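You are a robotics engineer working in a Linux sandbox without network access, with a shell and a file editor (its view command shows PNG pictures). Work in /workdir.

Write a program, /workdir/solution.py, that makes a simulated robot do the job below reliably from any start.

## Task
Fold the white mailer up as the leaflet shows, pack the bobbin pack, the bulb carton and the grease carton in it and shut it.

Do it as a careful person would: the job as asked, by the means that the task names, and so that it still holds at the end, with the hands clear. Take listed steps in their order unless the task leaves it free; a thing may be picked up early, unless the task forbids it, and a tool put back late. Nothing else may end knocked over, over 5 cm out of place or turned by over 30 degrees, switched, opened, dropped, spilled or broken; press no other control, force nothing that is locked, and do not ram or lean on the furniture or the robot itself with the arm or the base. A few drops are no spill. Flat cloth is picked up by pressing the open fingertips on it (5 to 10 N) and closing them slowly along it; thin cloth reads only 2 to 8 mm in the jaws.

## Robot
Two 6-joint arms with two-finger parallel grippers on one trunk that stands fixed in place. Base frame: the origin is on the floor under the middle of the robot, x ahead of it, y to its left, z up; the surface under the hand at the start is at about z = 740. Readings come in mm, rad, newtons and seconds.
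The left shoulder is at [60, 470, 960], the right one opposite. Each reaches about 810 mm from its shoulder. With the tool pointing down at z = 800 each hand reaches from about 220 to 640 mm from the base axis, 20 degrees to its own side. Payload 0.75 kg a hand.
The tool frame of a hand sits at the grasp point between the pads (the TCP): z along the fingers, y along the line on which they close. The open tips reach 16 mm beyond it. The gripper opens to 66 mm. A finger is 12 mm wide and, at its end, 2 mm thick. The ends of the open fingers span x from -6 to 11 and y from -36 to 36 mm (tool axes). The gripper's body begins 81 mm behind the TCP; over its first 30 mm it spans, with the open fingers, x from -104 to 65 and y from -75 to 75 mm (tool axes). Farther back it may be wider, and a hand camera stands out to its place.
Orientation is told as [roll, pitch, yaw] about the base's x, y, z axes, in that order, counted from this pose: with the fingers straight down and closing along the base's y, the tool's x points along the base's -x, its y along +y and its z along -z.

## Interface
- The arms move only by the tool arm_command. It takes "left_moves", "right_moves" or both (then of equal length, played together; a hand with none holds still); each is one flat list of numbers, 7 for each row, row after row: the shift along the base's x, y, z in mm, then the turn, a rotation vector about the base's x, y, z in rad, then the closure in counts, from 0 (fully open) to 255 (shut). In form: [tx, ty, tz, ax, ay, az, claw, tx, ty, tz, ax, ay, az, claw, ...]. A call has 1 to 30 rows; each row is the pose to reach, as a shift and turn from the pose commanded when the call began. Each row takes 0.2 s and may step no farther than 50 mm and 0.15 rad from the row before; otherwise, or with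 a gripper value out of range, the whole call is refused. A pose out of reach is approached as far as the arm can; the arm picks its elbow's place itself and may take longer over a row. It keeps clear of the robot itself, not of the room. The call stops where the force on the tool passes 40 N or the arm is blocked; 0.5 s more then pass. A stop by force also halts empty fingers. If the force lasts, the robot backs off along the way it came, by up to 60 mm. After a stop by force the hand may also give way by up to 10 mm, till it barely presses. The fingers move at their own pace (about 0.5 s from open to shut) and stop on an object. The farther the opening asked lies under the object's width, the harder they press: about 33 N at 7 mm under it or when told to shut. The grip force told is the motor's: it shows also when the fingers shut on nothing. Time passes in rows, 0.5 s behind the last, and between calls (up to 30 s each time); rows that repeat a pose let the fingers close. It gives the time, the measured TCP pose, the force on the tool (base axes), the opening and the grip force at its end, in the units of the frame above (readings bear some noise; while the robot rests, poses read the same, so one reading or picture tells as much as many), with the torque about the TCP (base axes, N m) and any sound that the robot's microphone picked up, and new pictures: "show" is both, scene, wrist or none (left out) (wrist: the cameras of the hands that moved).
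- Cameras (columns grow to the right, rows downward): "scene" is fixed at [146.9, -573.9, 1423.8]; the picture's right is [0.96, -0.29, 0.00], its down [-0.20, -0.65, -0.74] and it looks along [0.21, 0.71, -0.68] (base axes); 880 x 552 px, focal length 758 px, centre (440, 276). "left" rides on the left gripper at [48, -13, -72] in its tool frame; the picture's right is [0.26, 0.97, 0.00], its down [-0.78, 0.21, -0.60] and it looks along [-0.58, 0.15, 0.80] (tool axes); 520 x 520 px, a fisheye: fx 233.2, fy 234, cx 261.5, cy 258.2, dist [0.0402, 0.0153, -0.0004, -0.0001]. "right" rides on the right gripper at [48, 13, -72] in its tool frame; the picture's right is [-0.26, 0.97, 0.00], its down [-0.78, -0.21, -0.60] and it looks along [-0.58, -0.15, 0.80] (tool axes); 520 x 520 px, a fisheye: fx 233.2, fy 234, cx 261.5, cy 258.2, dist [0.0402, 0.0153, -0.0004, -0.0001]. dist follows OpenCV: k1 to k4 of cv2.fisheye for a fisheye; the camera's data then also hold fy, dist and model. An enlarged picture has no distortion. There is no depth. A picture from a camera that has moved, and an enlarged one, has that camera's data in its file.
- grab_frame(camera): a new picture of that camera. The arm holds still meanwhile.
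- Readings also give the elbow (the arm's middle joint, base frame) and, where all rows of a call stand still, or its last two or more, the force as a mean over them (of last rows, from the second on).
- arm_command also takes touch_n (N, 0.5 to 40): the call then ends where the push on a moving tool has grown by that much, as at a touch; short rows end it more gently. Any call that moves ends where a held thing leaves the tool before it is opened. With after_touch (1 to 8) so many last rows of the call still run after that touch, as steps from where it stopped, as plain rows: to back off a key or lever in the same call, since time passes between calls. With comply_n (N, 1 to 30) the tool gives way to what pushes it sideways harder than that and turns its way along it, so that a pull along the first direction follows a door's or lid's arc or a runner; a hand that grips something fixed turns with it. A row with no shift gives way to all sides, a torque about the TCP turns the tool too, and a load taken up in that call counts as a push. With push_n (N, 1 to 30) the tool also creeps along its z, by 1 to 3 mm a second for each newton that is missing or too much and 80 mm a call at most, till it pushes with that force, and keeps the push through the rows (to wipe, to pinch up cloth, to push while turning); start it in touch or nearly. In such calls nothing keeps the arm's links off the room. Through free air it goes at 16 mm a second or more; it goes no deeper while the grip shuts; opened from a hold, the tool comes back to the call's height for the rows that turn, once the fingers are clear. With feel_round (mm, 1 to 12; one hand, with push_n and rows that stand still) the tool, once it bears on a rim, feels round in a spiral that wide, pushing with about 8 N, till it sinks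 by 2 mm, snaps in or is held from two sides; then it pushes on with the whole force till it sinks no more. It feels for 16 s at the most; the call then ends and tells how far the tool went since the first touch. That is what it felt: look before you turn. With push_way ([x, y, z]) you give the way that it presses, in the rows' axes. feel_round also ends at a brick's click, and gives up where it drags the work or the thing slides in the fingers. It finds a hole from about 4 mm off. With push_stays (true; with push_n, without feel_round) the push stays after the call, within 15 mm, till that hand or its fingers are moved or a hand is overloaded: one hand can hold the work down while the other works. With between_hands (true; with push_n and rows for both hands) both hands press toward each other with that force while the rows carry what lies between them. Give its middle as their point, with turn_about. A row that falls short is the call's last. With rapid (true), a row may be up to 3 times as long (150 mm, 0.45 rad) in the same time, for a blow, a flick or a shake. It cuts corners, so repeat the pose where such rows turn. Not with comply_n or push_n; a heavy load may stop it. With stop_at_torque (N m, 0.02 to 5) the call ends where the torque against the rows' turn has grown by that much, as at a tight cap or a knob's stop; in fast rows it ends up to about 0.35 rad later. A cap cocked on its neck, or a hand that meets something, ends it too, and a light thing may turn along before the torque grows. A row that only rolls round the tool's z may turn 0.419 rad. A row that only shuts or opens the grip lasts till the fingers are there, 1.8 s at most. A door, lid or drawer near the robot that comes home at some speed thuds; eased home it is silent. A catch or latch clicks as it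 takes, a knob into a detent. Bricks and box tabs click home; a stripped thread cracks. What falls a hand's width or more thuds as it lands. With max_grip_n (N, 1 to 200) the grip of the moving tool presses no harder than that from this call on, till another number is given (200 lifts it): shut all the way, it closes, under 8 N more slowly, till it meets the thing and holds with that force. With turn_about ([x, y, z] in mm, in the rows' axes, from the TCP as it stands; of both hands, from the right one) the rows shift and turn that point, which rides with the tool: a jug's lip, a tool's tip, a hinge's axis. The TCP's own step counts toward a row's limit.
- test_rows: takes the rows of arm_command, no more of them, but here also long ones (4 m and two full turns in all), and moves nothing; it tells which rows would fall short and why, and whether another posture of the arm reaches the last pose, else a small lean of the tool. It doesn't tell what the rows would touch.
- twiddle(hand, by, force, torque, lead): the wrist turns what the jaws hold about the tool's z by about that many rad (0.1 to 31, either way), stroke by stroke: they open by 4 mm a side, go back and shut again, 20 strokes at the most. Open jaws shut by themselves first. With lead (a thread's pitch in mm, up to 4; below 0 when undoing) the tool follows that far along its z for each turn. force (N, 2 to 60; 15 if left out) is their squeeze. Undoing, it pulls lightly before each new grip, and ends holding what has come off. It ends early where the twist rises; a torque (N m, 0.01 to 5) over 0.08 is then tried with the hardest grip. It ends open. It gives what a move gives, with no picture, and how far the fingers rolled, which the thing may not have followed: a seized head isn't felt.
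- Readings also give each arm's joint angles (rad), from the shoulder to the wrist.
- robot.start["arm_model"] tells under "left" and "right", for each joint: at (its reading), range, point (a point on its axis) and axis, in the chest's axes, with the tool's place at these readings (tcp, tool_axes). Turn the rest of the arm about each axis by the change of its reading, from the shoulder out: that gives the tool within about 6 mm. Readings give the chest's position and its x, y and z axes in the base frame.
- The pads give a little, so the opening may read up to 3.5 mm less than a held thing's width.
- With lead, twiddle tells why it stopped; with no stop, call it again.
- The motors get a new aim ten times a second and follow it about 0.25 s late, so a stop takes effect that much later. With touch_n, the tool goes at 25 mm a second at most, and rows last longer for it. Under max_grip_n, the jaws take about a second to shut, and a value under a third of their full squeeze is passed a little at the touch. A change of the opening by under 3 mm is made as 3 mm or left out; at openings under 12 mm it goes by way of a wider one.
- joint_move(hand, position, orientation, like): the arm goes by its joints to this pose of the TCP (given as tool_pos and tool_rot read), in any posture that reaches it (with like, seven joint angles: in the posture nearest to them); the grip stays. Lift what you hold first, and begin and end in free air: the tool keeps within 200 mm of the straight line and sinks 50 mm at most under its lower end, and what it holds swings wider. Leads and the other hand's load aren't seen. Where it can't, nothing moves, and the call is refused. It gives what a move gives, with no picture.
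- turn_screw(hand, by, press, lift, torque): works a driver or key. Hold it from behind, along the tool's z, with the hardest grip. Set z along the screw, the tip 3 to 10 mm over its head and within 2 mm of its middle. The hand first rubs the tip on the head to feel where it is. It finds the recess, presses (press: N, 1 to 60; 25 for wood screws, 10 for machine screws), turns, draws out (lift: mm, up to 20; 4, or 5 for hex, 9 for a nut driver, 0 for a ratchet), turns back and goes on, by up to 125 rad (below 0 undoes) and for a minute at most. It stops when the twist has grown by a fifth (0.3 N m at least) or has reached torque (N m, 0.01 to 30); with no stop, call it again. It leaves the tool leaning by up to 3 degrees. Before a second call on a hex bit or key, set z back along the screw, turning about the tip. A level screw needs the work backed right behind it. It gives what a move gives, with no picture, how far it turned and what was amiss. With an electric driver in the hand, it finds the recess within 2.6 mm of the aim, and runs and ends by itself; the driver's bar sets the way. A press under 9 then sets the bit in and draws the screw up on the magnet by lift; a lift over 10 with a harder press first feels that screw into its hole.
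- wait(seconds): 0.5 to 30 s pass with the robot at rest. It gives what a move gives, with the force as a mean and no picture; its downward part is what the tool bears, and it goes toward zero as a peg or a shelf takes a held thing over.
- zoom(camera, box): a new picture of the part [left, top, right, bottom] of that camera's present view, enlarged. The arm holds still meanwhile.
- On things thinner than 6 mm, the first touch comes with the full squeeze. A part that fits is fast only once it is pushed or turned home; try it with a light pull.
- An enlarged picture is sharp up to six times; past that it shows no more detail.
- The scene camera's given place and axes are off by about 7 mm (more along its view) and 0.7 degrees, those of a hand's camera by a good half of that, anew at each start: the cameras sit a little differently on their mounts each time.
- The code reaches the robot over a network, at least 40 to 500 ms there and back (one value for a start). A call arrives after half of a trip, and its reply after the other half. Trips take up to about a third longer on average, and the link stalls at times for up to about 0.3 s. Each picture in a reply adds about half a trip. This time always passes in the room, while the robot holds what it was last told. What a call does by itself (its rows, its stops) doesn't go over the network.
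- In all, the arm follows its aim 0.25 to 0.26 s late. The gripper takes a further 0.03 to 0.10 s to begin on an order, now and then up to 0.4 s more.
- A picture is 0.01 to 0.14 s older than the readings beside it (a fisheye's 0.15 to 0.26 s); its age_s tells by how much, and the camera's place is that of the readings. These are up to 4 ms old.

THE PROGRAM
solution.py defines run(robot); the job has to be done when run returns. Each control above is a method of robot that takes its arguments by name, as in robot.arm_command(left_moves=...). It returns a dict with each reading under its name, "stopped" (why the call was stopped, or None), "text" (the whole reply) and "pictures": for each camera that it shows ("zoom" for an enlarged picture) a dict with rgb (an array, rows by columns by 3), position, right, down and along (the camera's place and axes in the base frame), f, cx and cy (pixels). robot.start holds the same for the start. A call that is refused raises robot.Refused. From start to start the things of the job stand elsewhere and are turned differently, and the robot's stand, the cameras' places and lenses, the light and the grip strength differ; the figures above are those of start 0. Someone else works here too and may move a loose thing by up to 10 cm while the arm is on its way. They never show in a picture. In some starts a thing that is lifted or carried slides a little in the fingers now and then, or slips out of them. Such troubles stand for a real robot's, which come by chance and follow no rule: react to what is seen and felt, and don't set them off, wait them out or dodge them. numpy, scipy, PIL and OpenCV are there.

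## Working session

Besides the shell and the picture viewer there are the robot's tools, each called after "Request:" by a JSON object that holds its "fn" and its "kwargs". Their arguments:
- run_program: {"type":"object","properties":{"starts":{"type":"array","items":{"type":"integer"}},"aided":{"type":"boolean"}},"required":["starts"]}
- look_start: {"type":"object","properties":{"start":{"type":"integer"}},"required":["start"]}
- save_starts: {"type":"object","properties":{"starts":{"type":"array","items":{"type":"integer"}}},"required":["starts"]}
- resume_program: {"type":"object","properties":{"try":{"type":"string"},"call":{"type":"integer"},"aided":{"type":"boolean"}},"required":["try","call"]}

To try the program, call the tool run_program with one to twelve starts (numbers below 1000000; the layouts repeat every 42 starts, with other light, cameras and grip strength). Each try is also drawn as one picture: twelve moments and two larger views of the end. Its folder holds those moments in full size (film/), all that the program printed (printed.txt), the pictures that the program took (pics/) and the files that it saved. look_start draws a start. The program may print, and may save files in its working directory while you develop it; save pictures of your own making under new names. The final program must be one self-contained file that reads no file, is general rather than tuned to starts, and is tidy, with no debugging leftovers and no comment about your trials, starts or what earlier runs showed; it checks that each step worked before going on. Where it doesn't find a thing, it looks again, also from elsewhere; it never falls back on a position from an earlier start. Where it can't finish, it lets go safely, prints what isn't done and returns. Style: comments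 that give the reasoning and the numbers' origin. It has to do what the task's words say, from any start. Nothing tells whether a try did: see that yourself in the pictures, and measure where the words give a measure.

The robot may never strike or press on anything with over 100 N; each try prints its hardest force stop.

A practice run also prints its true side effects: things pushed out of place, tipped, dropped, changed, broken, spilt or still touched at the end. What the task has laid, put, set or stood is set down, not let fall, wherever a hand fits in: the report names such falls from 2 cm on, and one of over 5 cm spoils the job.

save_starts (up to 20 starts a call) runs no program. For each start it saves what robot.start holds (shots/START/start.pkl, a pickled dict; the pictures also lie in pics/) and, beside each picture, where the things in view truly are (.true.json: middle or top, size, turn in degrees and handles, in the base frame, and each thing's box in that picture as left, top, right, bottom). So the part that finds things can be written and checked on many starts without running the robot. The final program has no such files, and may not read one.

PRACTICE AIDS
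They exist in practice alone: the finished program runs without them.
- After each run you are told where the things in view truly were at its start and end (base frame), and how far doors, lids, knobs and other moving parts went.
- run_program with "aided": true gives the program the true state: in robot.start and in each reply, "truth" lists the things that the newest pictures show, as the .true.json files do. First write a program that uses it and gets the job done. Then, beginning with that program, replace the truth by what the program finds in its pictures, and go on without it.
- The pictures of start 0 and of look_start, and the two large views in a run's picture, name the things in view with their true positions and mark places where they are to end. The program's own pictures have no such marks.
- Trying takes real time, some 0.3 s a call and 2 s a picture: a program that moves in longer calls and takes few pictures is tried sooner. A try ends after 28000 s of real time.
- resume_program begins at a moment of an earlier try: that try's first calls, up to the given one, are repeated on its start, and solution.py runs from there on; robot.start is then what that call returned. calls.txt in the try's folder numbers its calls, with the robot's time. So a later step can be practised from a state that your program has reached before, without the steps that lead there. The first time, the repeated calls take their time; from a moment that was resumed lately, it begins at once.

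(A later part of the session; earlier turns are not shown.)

```bash
cd /workdir && ls . dev tmp && cat b.sh && wc -l dev/*.py && cat dev/p1_core.py
```

```text
.:
b.sh
dev
pics
runs
shots
solution.py
start0
tmp

dev:
backA.pkl
base0.py
carry.pkl
dbg.py
dragB.pkl
e1.py
e10.py
e11.py
e12.py
e13.py
e14.py
e15.py
e16.py
e17.py
e18.py
e19.py
e2.py
e20.py
e21.py
e22.py
e23.py
e24.py
e25.py
e26.py
e27.py
e28.py
e29.py
e3.py
e30.py
e31.py
e32.py
e33.py
e34.py
e35.py
e4.py
e5.py
e6.py
e7.py
e8.py
e9.py
earsL.pkl
earsR.pkl
earsR2.pkl
front.pkl
job.py
let.pkl
lid.py
p1_core.py
p2_vision.py
p3_mailer.py
pack.pkl
prefront.pkl
rollL.pkl
seat.pkl
seatL.pkl
sideR.pkl
squeeze.pkl
st39.pkl
steps.py
wing.pkl

tmp:
a.py
cal.pkl
cam.py
clear.py
dp.py
fit0.py
fr.py
fr2.py
geo.py
hand.png
kin.py
left.png
lib.py
m.png
m2.png
mosaic.py
o.txt
o1.txt
o2.txt
opt.py
r.png
rect.py
right.png
s1.py
s10.py
s11.py
s12.py
s13.py
s14.py
s15.py
s16.py
s17.py
s18.py
s19.py
s2.py
s20.py
s21.py
s22.py
s23.py
s24.py
s3.py
s4.py
s5.py
s6.py
s7.pkl
s7.py
s8.py
s9.py
z.png
#!/bin/bash
cd /workdir; cat dev/p[0-9]_*.py dev/dbg.py "$@" > solution.py; python3 -c "import ast;ast.parse(open('solution.py').read())"; date +%T
   27 dev/base0.py
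   50 dev/dbg.py
   17 dev/e1.py
   30 dev/e10.py
   14 dev/e11.py
   10 dev/e12.py
   25 dev/e13.py
   21 dev/e14.py
   32 dev/e15.py
   18 dev/e16.py
   31 dev/e17.py
   21 dev/e18.py
   26 dev/e19.py
   18 dev/e2.py
   16 dev/e20.py
   14 dev/e21.py
   22 dev/e22.py
   23 dev/e23.py
    6 dev/e24.py
    8 dev/e25.py
   24 dev/e26.py
   23 dev/e27.py
    1 dev/e28.py
   22 dev/e29.py
   26 dev/e3.py
   12 dev/e30.py
   26 dev/e31.py
   29 dev/e32.py
   38 dev/e33.py
   17 dev/e34.py
   28 dev/e35.py
   24 dev/e4.py
   19 dev/e5.py
   23 dev/e6.py
   12 dev/e7.py
   31 dev/e8.py
   29 dev/e9.py
  101 dev/job.py
   19 dev/lid.py
  273 dev/p1_core.py
  144 dev/p2_vision.py
   48 dev/p3_mailer.py
   94 dev/steps.py
 1492 total
from collections import namedtuple

import cv2
import numpy as np
from scipy.ndimage import map_coordinates
from scipy.optimize import least_squares
from scipy.spatial.transform import Rotation

HANDS = ("left", "right")
X, Y, Z = np.eye(3)


# ---------------------------------------------------------------- geometry

def vec(*values):
    return np.array(values, float)


def unit(v):
    return np.asarray(v, float) / np.linalg.norm(v)


def turn(v):
    """Rotation matrix of a rotation vector (Rodrigues)."""
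    angle = np.sqrt(v[0] * v[0] + v[1] * v[1] + v[2] * v[2])
    if angle < 1e-12:
        return np.eye(3)
    k = np.array([[0, -v[2], v[1]], [v[2], 0, -v[0]], [-v[1], v[0], 0]]) / angle
    return np.eye(3) + np.sin(angle) * k + (1 - np.cos(angle)) * (k @ k)


def about(axis, degrees):
    return turn(unit(axis) * np.radians(degrees))


def rotvec(matrix):
    return Rotation.from_matrix(matrix).as_rotvec()


def tool_axes(reading):
    """Columns: the tool's x, y, z for a [roll, pitch, yaw] reading."""
    return Rotation.from_euler("xyz", reading).as_matrix() @ np.diag([-1.0, 1.0, -1.0])


def camera_axes(picture):
    axes = np.column_stack([picture[k] for k in ("right", "down", "along")])
    return Rotation.from_matrix(axes).as_matrix()


def pointing(way, side):
    """Tool axes with the fingers along `way` and the camera toward `side`."""
    z = unit(way)
    x = unit(side - z * (z @ side))
    return np.column_stack([x, np.cross(z, x), z])


# ---------------------------------------------------------------- arms

class Unfinished(Exception):
    """A step failed and could not be mended."""


JOINTS = [0, 1, 3, 4, 5, 6]      # the third of the seven readings is a dummy
TIP = vec(2.3, 0, 16)
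WRIST = vec(0, 0, -199.75)
SLACK = vec(4.7, 2, 9, 3.2, 2.8, 6.3) * 1e-3
LOADED_SLACK = vec(0, 0.56, 0, 0, 0, 0)
SAG = vec(5.5, 2.75, 2.9, 11.5, 11.5, 14) * 1e-3
Goal = namedtuple("Goal", "tip rot gap push", defaults=[np.zeros(3)])


class Arm:
    """One arm: its chain, its calibration and what it was last told."""

    def __init__(self, name, start):
        model = start["arm_model"][name]
        chest = vec(*start["chest position"])
        self.name = name
        self.rest = vec(*model["at"])[JOINTS]
        self.limits = np.array(model["range"])[JOINTS]
        self.points = np.array(model["point"])[JOINTS] + chest
        self.axes = np.array([unit(model["axis"][j]) for j in JOINTS])
        self.tcp = vec(*model["tcp"]) + chest
        self.frame = Rotation.from_matrix(np.array(model["tool_axes"]).T).as_matrix()
        self.offsets = np.zeros(6)       # true joint angles less the readings
        self.mount = np.zeros(6)         # the camera's shift and turn, tool axes
        self.gap = start[name + "_grip_width"]
        self.push = np.zeros(3)
        self.q = self.rest.copy()
        self.read(start)
        self.lag = np.zeros(6)           # where in its slack each joint's command stands
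        self.order = self.q + self.sag(self.q)
        self.aim = self.q.copy()         # where the last path was to end
        picture = start["pictures"][name]
        _, _, tcp, rot = self.chain(self.q)
        self.lens = (rot.T @ (picture["position"] - tcp), rot.T @ camera_axes(picture))

    def chain(self, q):
        """Joint points, joint axes, TCP and tool axes at the angles q."""
        rot, shift = np.eye(3), np.zeros(3)
        points, axes = np.empty((6, 3)), np.empty((6, 3))
        for j in range(6):
            points[j], axes[j] = rot @ self.points[j] + shift, rot @ self.axes[j]
            rot = rot @ turn(self.axes[j] * (q[j] - self.rest[j]))
            shift = points[j] - rot @ self.points[j]
        return points, axes, rot @ self.tcp + shift, rot @ self.frame

    def solve(self, tcp, rot, q):
        """Joint angles near q for a TCP pose, or None."""
        for _ in range(40):
            points, axes, at, now = self.chain(q)
            miss = np.r_[(tcp - at) / 200, rotvec(rot @ now.T)]
            if np.abs(miss).max() < 2e-5:
                return q
            jac = np.vstack([np.cross(axes, at - points).T / 200, axes.T])
            step = np.linalg.solve(jac.T @ jac + 1e-6 * np.eye(6), jac.T @ miss)
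            q = q + step * min(1, 0.3 / np.abs(step).max())
        return None

    def load(self, q):
        points, axes, tcp, rot = self.chain(q)
        masses = [(1, 0.79, points[1] + 0.75 * (points[2] - points[1])),
                  (2, 0.32, (points[2] + points[3]) / 2), (3, 0.41, (points[3] + points[4]) / 2),
                  (5, 0.70, tcp + rot @ vec(-20, 0, -100))]
        return vec(*[sum(np.cross(at - points[j], vec(0, 0, -9.81e-3 * kg)) @ axes[j]
                         for last, kg, at in masses if last >= j) for j in range(6)])

    def sag(self, q, push=None):
        """How far each joint's command must lie ahead to bear the arm and to push."""
        torque = -self.load(q)
        if push is not None:
            points, axes, tcp, rot = self.chain(q)
            torque += np.cross(axes, tcp + rot @ TIP - points) @ push / 1000
        return SAG * torque

    def read(self, reply):
        """Joint angles from the TCP reading, which is finer than their own."""
        coarse = vec(*reply[self.name + "_joint angles"])[JOINTS]
        points, axes, tcp, rot = self.chain(coarse)
        miss = vec(*reply[self.name + "_tool_pos"]) - tcp
        jac = np.cross(axes, tcp - points).T
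        self.q = coarse + jac.T @ np.linalg.solve(jac @ jac.T + 100 * np.eye(3), miss)
        self.width = reply[self.name + "_grip_width"]
        self.force = vec(*reply[self.name + "_wrist_force"])

    def pose(self, q=None):
        """True place of the fingertips and true tool axes."""
        _, _, tcp, rot = self.chain((self.q if q is None else q) + self.offsets)
        return tcp + rot @ TIP, rot

    def reach(self, target, lever, q):
        """Turn the first three joints of q till the point `lever` of the tool is on the target."""
        q = q.copy()
        for _ in range(40):
            points, axes, tcp, rot = self.chain(q + self.offsets)
            at = tcp + rot @ lever
            if np.abs(target - at).max() < 0.01:
                return q
            step = np.linalg.lstsq(np.cross(axes[:3], at - points[:3]).T, target - at, rcond=None)[0]
            q[:3] += step * min(1, 0.3 / np.abs(step).max())
        raise Unfinished(f"the {self.name} arm cannot reach {np.round(target)}")

    def angles(self, tip, rot):
        """Joint readings that put the fingertips there, with the elbow up and the wrist unwound."""
        q = self.reach(tip + rot @ (WRIST - TIP), WRIST, self.rest)
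        q[3:] = -self.offsets[3:]
        _, axes, _, straight = self.chain(q + self.offsets)
        sense = np.sign(axes[3] @ straight[:, 2])
        q[3:] += Rotation.from_matrix(straight.T @ rot).as_euler("ZYZ") * vec(sense, 1, sense)
        q = self.reach(tip, TIP, q)
        if (q < self.limits[:, 0]).any() or (q > self.limits[:, 1]).any():
            raise Unfinished(f"the {self.name} arm's joints do not allow the pose at {np.round(tip)}")
        return q

    def camera(self, q, offsets=None, mount=None):
        """True place and axes of the hand's camera."""
        offsets = self.offsets if offsets is None else offsets
        mount = self.mount if mount is None else mount
        _, _, tcp, rot = self.chain(q + offsets)
        return tcp + rot @ (self.lens[0] + mount[:3]), rot @ turn(mount[3:]) @ self.lens[1]

    def rows(self, steps):
        """Rows of one call that lead the joints through (angles, gap, push) steps."""
        _, _, tcp0, rot0 = self.chain(self.order)
        rows = []
        for q, gap, push in steps:
            ahead = self.sag(q, push)
            strain, slack = ahead - self.sag(q), SLACK + LOADED_SLACK * np.abs(ahead)
            self.lag = np.clip(self.lag + 8 * (q - self.aim), -slack, slack)
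            self.lag = np.where(np.abs(strain) > slack, slack * np.sign(strain), self.lag)
            self.aim, self.gap, self.push = q, gap, push
            self.order = q + ahead + self.lag
            _, _, tcp, rot = self.chain(self.order)
            claw = np.clip(255 * (1 - gap / 66), 0, 255)
            rows += [*(tcp - tcp0), *rotvec(rot @ rot0.T), round(claw)]
        return [float(v) for v in rows]

    def take_stock(self, before):
        """After a free move: the command is whatever explains the readings."""
        sag = self.sag(self.q)
        slack = SLACK + LOADED_SLACK * np.abs(sag)
        driven = (np.abs(self.q - before) > 3e-3) & (np.abs(self.lag) >= 0.9 * slack)
        self.lag = np.where(driven, self.lag, np.clip(self.order - sag - self.q, -slack, slack))
        self.aim, self.push = self.q.copy(), np.zeros(3)
        self.order = self.q + sag + self.lag


class Rig:
    """Both arms, moved along paths of (fingertip place, tool axes, gap)."""

    def __init__(self, robot):
        self.robot = robot
        self.arms = {name: Arm(name, robot.start) for name in HANDS}
        self.reply = robot.start

    def note(self, reply):
        self.reply = reply
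        for arm in self.arms.values():
            arm.read(reply)

    def plan(self, paths, pace):
        """Cut the paths into rows of at most `pace` mm; hands keep in step.

        The tips go straight while the wrist's joints turn evenly, which never winds a joint up.
        """
        plans = {name: [] for name in paths}
        last = {name: (arm.aim, Goal(*arm.pose(arm.aim), arm.gap, arm.push)) for name, arm in self.arms.items()}
        for k in range(max(map(len, paths.values()))):
            goals = {name: path[min(k, len(path) - 1)] for name, path in paths.items()}
            ends = {name: (self.arms[name].angles(goal.tip, goal.rot), goal) for name, goal in goals.items()}
            count = 1
            for name, (q, goal) in ends.items():
                old_q, old = last[name]
                count = max(count, np.linalg.norm(goal.tip - old.tip) / pace, np.linalg.norm(goal.push - old.push) / 5,
                            np.linalg.norm(q - old_q) / 0.08)
            count = int(np.ceil(count))
            for name, steps in plans.items():
                (old_q, old), (q, new) = last[name], ends[name]
                for t in np.arange(1, count + 1) / count:
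                    between = self.arms[name].reach(old.tip + t * (new.tip - old.tip), TIP, old_q + t * (q - old_q))
                    steps.append((between, old.gap + t * (new.gap - old.gap), old.push + t * (new.push - old.push)))
            last = ends
        return plans

    def move(self, pace=35, touching=False, **options):
        """Follow left= and right= paths. Unless `touching`, the hands end in free air."""
        paths = {name: options.pop(name) for name in HANDS if name in options}
        paths = {name: path if isinstance(path, list) else [path] for name, path in paths.items()}
        plans = self.plan(paths, pace)
        for first in range(0, len(next(iter(plans.values()))), 30):
            before = {name: self.arms[name].q for name in plans}
            rows = {name + "_moves": self.arms[name].rows(steps[first:first + 30]) for name, steps in plans.items()}
            self.note(self.robot.arm_command(**rows, **options))
            stopped = self.reply["stopped"] or "out of reach" in self.reply["text"]
            if stopped or not touching:
                for name in plans:
                    self.arms[name].take_stock(before[name])
            if stopped:
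                return False
        return True

    def settle(self, within=0.8, tries=4, **goals):
        """Nudge the hands onto their goals."""
        for _ in range(tries):
            off = {name: goal for name, goal in goals.items()
                   if np.linalg.norm(self.arms[name].pose()[0] - goal[0]) > within}
            if not off:
                break
            self.move(**off)

    def look(self, name):
        self.seen = self.robot.grab_frame(camera=name)
        return View(self.seen["pictures"][name], self.arms.get(name))
```

```bash
cd /workdir && cat dev/p2_vision.py dev/p3_mailer.py dev/dbg.py
```

```text
# ---------------------------------------------------------------- seeing

TABLE = 740.0
CARD = 3.0


class View:
    """A picture together with the camera that took it."""

    def __init__(self, picture, arm=None):
        self.picture, self.arm = picture, arm
        self.rgb = picture["rgb"].astype(np.float32)
        if arm is not None:
            rot = camera_axes(picture) @ arm.lens[1].T
            q = arm.solve(picture["position"] - rot @ arm.lens[0], rot, arm.q)
            self.q, self.width = arm.q.copy() if q is None else q, arm.width

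    def camera(self):
        if self.arm is None:
            return self.picture["position"], camera_axes(self.picture)
        return self.arm.camera(self.q)

    def project(self, points, camera=None):
        place, axes = self.camera() if camera is None else camera
        p, local = self.picture, (points - place) @ axes
        if p.get("model") == "fisheye":
            radius = np.hypot(local[..., 0], local[..., 1]) + 1e-9
            angle = np.arctan2(radius, local[..., 2])
            scale = angle * np.polyval([*p["dist"][::-1], 1], angle ** 2) / radius
        else:
            scale = 1 / np.maximum(local[..., 2], 1e-3)
        return np.stack([p["cx"] + p["f"] * scale * local[..., 0],
                         p["cy"] + p.get("fy", p["f"]) * scale * local[..., 1]], -1)

    def sample(self, channel, pixels):
        return map_coordinates(self.rgb[..., channel], [pixels[..., 1], pixels[..., 0]], order=1)


RIM = [[(11, -106), (80, -106)],
       [(81, -104.2), (104.5, -102.2), (129.3, -88), (129.3, -60)],
       [(137, -51.2), (193.4, -47.6), (193.4, -40)], [(193.4, -16), (193.4, 16)],
       [(193.4, 40), (193.4, 47.6), (137, 51.2)],
       [(129.3, 60), (129.3, 88), (104.5, 102.2), (81, 104.2)],
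       [(115.7, 156), (115.7, 189.4), (73, 204.2)], [(67.3, 213), (67.3, 238)], [(48, 258), (0, 258)]]
SLOTS = [[(74.3, y), (74.3, y + 22.5), (78.5, y + 22.5), (78.5, y), (74.3, y)] for y in (17, -39.5)]


def rim_points(lines, step=4):
    """Points along the right half's lines and their mirror images, with outward normals."""
    points, normals = [], []
    for line in lines:
        for a, b in zip(np.array(line, float), np.array(line[1:], float)):
            count, way = max(1, int(np.linalg.norm(b - a) / step)), unit(b - a)
            for t in (np.arange(count) + 0.5) / count:
                x, y = a + t * (b - a)
                points += [(x, y, CARD), (-x, y, CARD)]
                normals += [(way[1], -way[0], 0), (-way[1], -way[0], 0)]
    return np.array(points), np.array(normals)


class Site:
    """Where the mailer's bottom lies: x to its right, y toward its lid, z up from the table."""

    def __init__(self, x, y, yaw):
        self.values = vec(x, y, yaw)
        self.origin, self.rot = vec(x, y, TABLE), turn(Z * yaw)

    def world(self, points):
        return np.asarray(points, float) @ self.rot.T + self.origin

    def local(self, points):
        return (points - self.origin) @ self.rot

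    def goal(self, tip, rot, gap, push=(0, 0, 0)):
        return Goal(self.world(tip), self.rot @ rot, gap, self.rot @ push)


def find_edges(view, camera, points, normals, reach, holes=False):
    """Seek the step from white card to table across each point's edge."""
    pixels = view.project(points, camera)
    along = view.project(points + 0.5 * np.cross(normals, Z), camera) - pixels
    across = np.stack([-along[:, 1], along[:, 0]], 1) / np.linalg.norm(along, axis=1)[:, None]
    across *= np.sign(((view.project(points + 0.5 * normals, camera) - pixels) * across).sum(1))[:, None]
    steps = np.arange(-reach - 3, reach + 3.01, 0.5)
    lines = pixels[:, None] + steps[None, :, None] * across[:, None]
    blue, red = view.sample(2, lines), view.sample(0, lines)
    drop, fits = np.zeros_like(blue), np.zeros(blue.shape, bool)
    drop[:, 2:-2] = blue[:, :-4] - blue[:, 4:]
    fits[:, 6:-6] = (blue[:, :-12] > 110) & ((red[:, 12:] > 70) | holes)
    best = (drop * fits * np.exp(-0.5 * (steps / reach) ** 2)).argmax(1).clip(1, len(steps) - 2)
    rows = np.arange(len(best))
    a, b, c = drop[rows, best - 1], drop[rows, best], drop[rows, best + 1]
    shift = steps[best] + 0.5 * np.clip(0.5 * (a - c) / np.minimum(a - 2 * b + c, -1e-6), -1, 1)
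    found = fits[rows, best] & (b > 20)
    if view.arm is not None:
        found &= np.hypot(*(pixels - 260).T) < 255
    return found, (pixels + across * shift[:, None])[found], across[found]


def match_blank(view, site, reaches=(28, 20, 12, 8, 5, 3, 3)):
    """Pair the flat blank's rim with edges in the picture, letting the camera give way."""
    place, axes = view.camera()
    rim, slots = rim_points(RIM), rim_points(SLOTS)
    points, normals = np.vstack([rim[0], slots[0]]), np.vstack([rim[1], slots[1]])
    holes = np.arange(len(points)) >= len(rim[0])
    change = np.zeros(6)
    for reach in reaches:
        used = ~holes | (reach <= 5)
        world = site.world(points[used])
        camera = place + change[:3], turn(change[3:]) @ axes
        found, pixels, across = find_edges(view, camera, world, normals[used] @ site.rot.T, reach, holes[used, None])

        def misses(c):
            seen = view.project(world[found], (place + c[:3], turn(c[3:]) @ axes))
            return np.r_[((seen - pixels) * across).sum(1), c[:3] / 30, c[3:] / 0.2]

        change = least_squares(misses, change, loss="cauchy", f_scale=max(reach / 4, 0.5),
                               x_scale=[1, 1, 1, 0.005, 0.005, 0.005]).x
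    good = np.abs(misses(change)[:-6]) < 0.8
    if good.sum() < 70 or good.mean() < 0.7:
        return None
    return view, points[found][good], pixels[good], across[good]


def calibrate(arms, sites, matches):
    """Fit joint offsets, camera mounts and the blank's sites to all matches (site number, match)."""
    spread = np.tile(np.r_[np.radians([2, 1.5, 1.5, 4, 4, 4]), [3] * 3, np.radians([0.4] * 3)], 2)

    def misses(v):
        out = [v[:24] / spread]
        for number, (view, points, pixels, across) in matches:
            own = v[12 * HANDS.index(view.arm.name):][:12]
            camera = view.arm.camera(view.q, own[:6], own[6:])
            seen = view.project(Site(*v[24 + 3 * number:][:3]).world(points), camera)
            out.append(((seen - pixels) * across).sum(1) * 0.7)
        return np.concatenate(out)

    first = np.concatenate([np.r_[arms[n].offsets, arms[n].mount] for n in HANDS] + [s.values for s in sites])
    fit = least_squares(misses, first, x_scale=np.r_[spread, np.tile([3, 3, 0.02], len(sites))])
    for k, name in enumerate(HANDS):
        arms[name].offsets, arms[name].mount = fit.x[12 * k:][:6], fit.x[12 * k + 6:][:6]
    return [Site(*values) for values in fit.x[24:].reshape(-1, 3)], np.sqrt(np.mean(fit.fun[24:] ** 2)) / 0.7


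# ---------------------------------------------------------------- the mailer

def mirrored(half):
    return half + [(-x, y) for x, y in half[::-1]]


# name: (the panel it hangs on, a point of its crease, the way it points when flat, outline)
PANELS = {
    "base": (None, None, None, mirrored([(83.3, -54), (83.3, 54)])),
    "front": ("base", (0, -54), -Y, mirrored([(0, -95.5), (7.4, -98.6), (10.5, -106), (80, -106), (80, -54)])),
    "back": ("base", (0, 54), Y, mirrored([(80, 54), (80, 107)])),
    "lid": ("back", (0, 107), Y, mirrored([(72.3, 107), (72.3, 211.5)])),
    "flap": ("lid", (0, 211.5), Y, mirrored([(67.3, 211.5), (67.3, 240), (62, 252.7), (49.3, 258)])),
}
EAR = [(80, 56.5), (126, 56.5), (129.3, 60), (129.3, 88), (104.5, 102.2), (80, 104.2)]
for _side in (-1, 1):
    for _name, _parent, _x, _outline in [
            ("front ear", "front", 80, [(x, -y) for x, y in EAR[::-1]]),
            ("back ear", "back", 80, EAR),
            ("outer", "base", 83.3, [(83.3, -55), (136.4, -55), (136.4, 55), (83.3, 55)]),
            ("top", ("outer", _side), 136.4, [(136.4, -51.2), (143.1, -51.2), (143.1, 51.2), (136.4, 51.2)]),
            ("inner", ("top", _side), 143.1, [(143.1, -51), (193.4, -47.6), (193.4, 47.6), (143.1, 51)]),
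            ("wing", "lid", 72.3, [(72.3, 110), (89, 113.5), (103, 123), (112.5, 137), (115.7, 154),
                                   (115.7, 189.4), (72.3, 204.2)])]:
        PANELS[_name, _side] = (_parent, (_side * _x, 0), _side * X,
                                [(_side * x, y) for x, y in _outline[::_side]])


def panel_frame(name, folds):
    """Rotation and shift that take a panel from the flat blank to where `folds` (degrees) put it."""
    parent, crease, way, _ = PANELS[name]
    if parent is None:
        return np.eye(3), np.zeros(3)
    rot, shift = panel_frame(parent, folds)
    own, crease = about(np.cross(way, Z), folds.get(name, 0)), vec(*crease, CARD / 2)
    return rot @ own, shift + rot @ (crease - own @ crease)


def folded(name, points, folds):
    rot, shift = panel_frame(name, folds)
    return np.asarray(points, float) @ rot.T + shift


def leaning(right, back, camera):
    """Tool axes of a hand whose body leans by so many degrees, with its camera toward `camera`."""
    return pointing(-vec(np.tan(np.radians(right)), np.tan(np.radians(back)), 1), camera)


import pickle, os, sys
np.set_printoptions(precision=1, suppress=True, linewidth=160)
def true(reply,name):
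    for t in reply.get('truth') or []:
        if t['name']==name: return t
def true_site(reply):
    t=true(reply,'white mailer')
    return t and Site(*t['centre'][:2],np.radians(t['yaw']))
SHORT=lambda n:''.join({'left':'L','right':'R'}.get(w,w[:3].capitalize()) for w in n.split()[2:] if w!='wall')
def angles(reply):
    m=true(reply,'white mailer')
    s=f"[{m['centre']} {m['yaw']:.0f} t{m['tilt']}] " if m else ''
    return s+' '.join(f"{SHORT(t['name'])}={t['now']:.0f}" for t in sorted(reply.get('truth') or [],key=lambda t:t['name']) if 'now' in t and abs(t['now'])>1.5)
def save_state(rig,fn,**extra):
    pickle.dump(dict(arms={n:dict(a.__dict__) for n,a in rig.arms.items()},**extra),open(fn,'wb'))
def load_rig(robot,fn):
    d=pickle.load(open(fn,'rb')); rig=Rig.__new__(Rig); rig.robot=robot; rig.reply=robot.start; rig.arms={}
    for n,v in d['arms'].items():
        a=Arm.__new__(Arm); a.push=np.zeros(3); a.__dict__.update(v); rig.arms[n]=a
    return rig,d
TN={'front':'front wall','back':'back wall','lid':'lid','flap':'tuck flap'}
for _s,_w in((-1,'left'),(1,'right')):
    for _k,_n in (('front ear','front ear'),('back ear','back ear'),('outer','outer wall'),('top','wall top'),('inner','inner wall'),('wing','lid wing')): TN[_k,_s]=_w+' '+_n
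KNOWN={}
def true_folds(reply):
    for k,n in TN.items():
        t=true(reply,'white mailer '+n)
        if t: KNOWN[k]=t['now']
    return dict(KNOWN)
def torques(rig,h):
    a=rig.arms[h]; P,A,t,r=a.chain(a.q); w=vec(*rig.reply[h+'_torque'])
    return np.cross(A,t-P)@a.force/1000+A@w,(a.order-a.q-a.sag(a.q))*1000

class Counted:
    def __init__(s,robot,n): s.r,s.n=robot,n
    def __getattr__(s,k):
        f=getattr(s.r,k)
        if k in('start','Refused'): return f
        def g(**kw):
            s.n+=1; return f(**kw)
        return g
def stages(robot,fn,*steps,first=30):
    n=pickle.load(open(fn,'rb')).get('n',first); robot=Counted(robot,n); J=Job(robot,fn); KNOWN.update(J.d.get('known',{}))
    try:
        for f in steps:
            f(J); J.see(); save_state(J.rig,f.__name__+'.pkl',site=J.site.values,n=robot.n,known=dict(KNOWN))
            print('==',f.__name__,'call',robot.n,J.site.values[:2],round(np.degrees(J.site.values[2])),{(k if isinstance(k,str) else k[0]+'LR'[k[1]>0]):round(v) for k,v in KNOWN.items() if abs(v)>1.5})
    except Unfinished as e: print('UNFINISHED',e)
```

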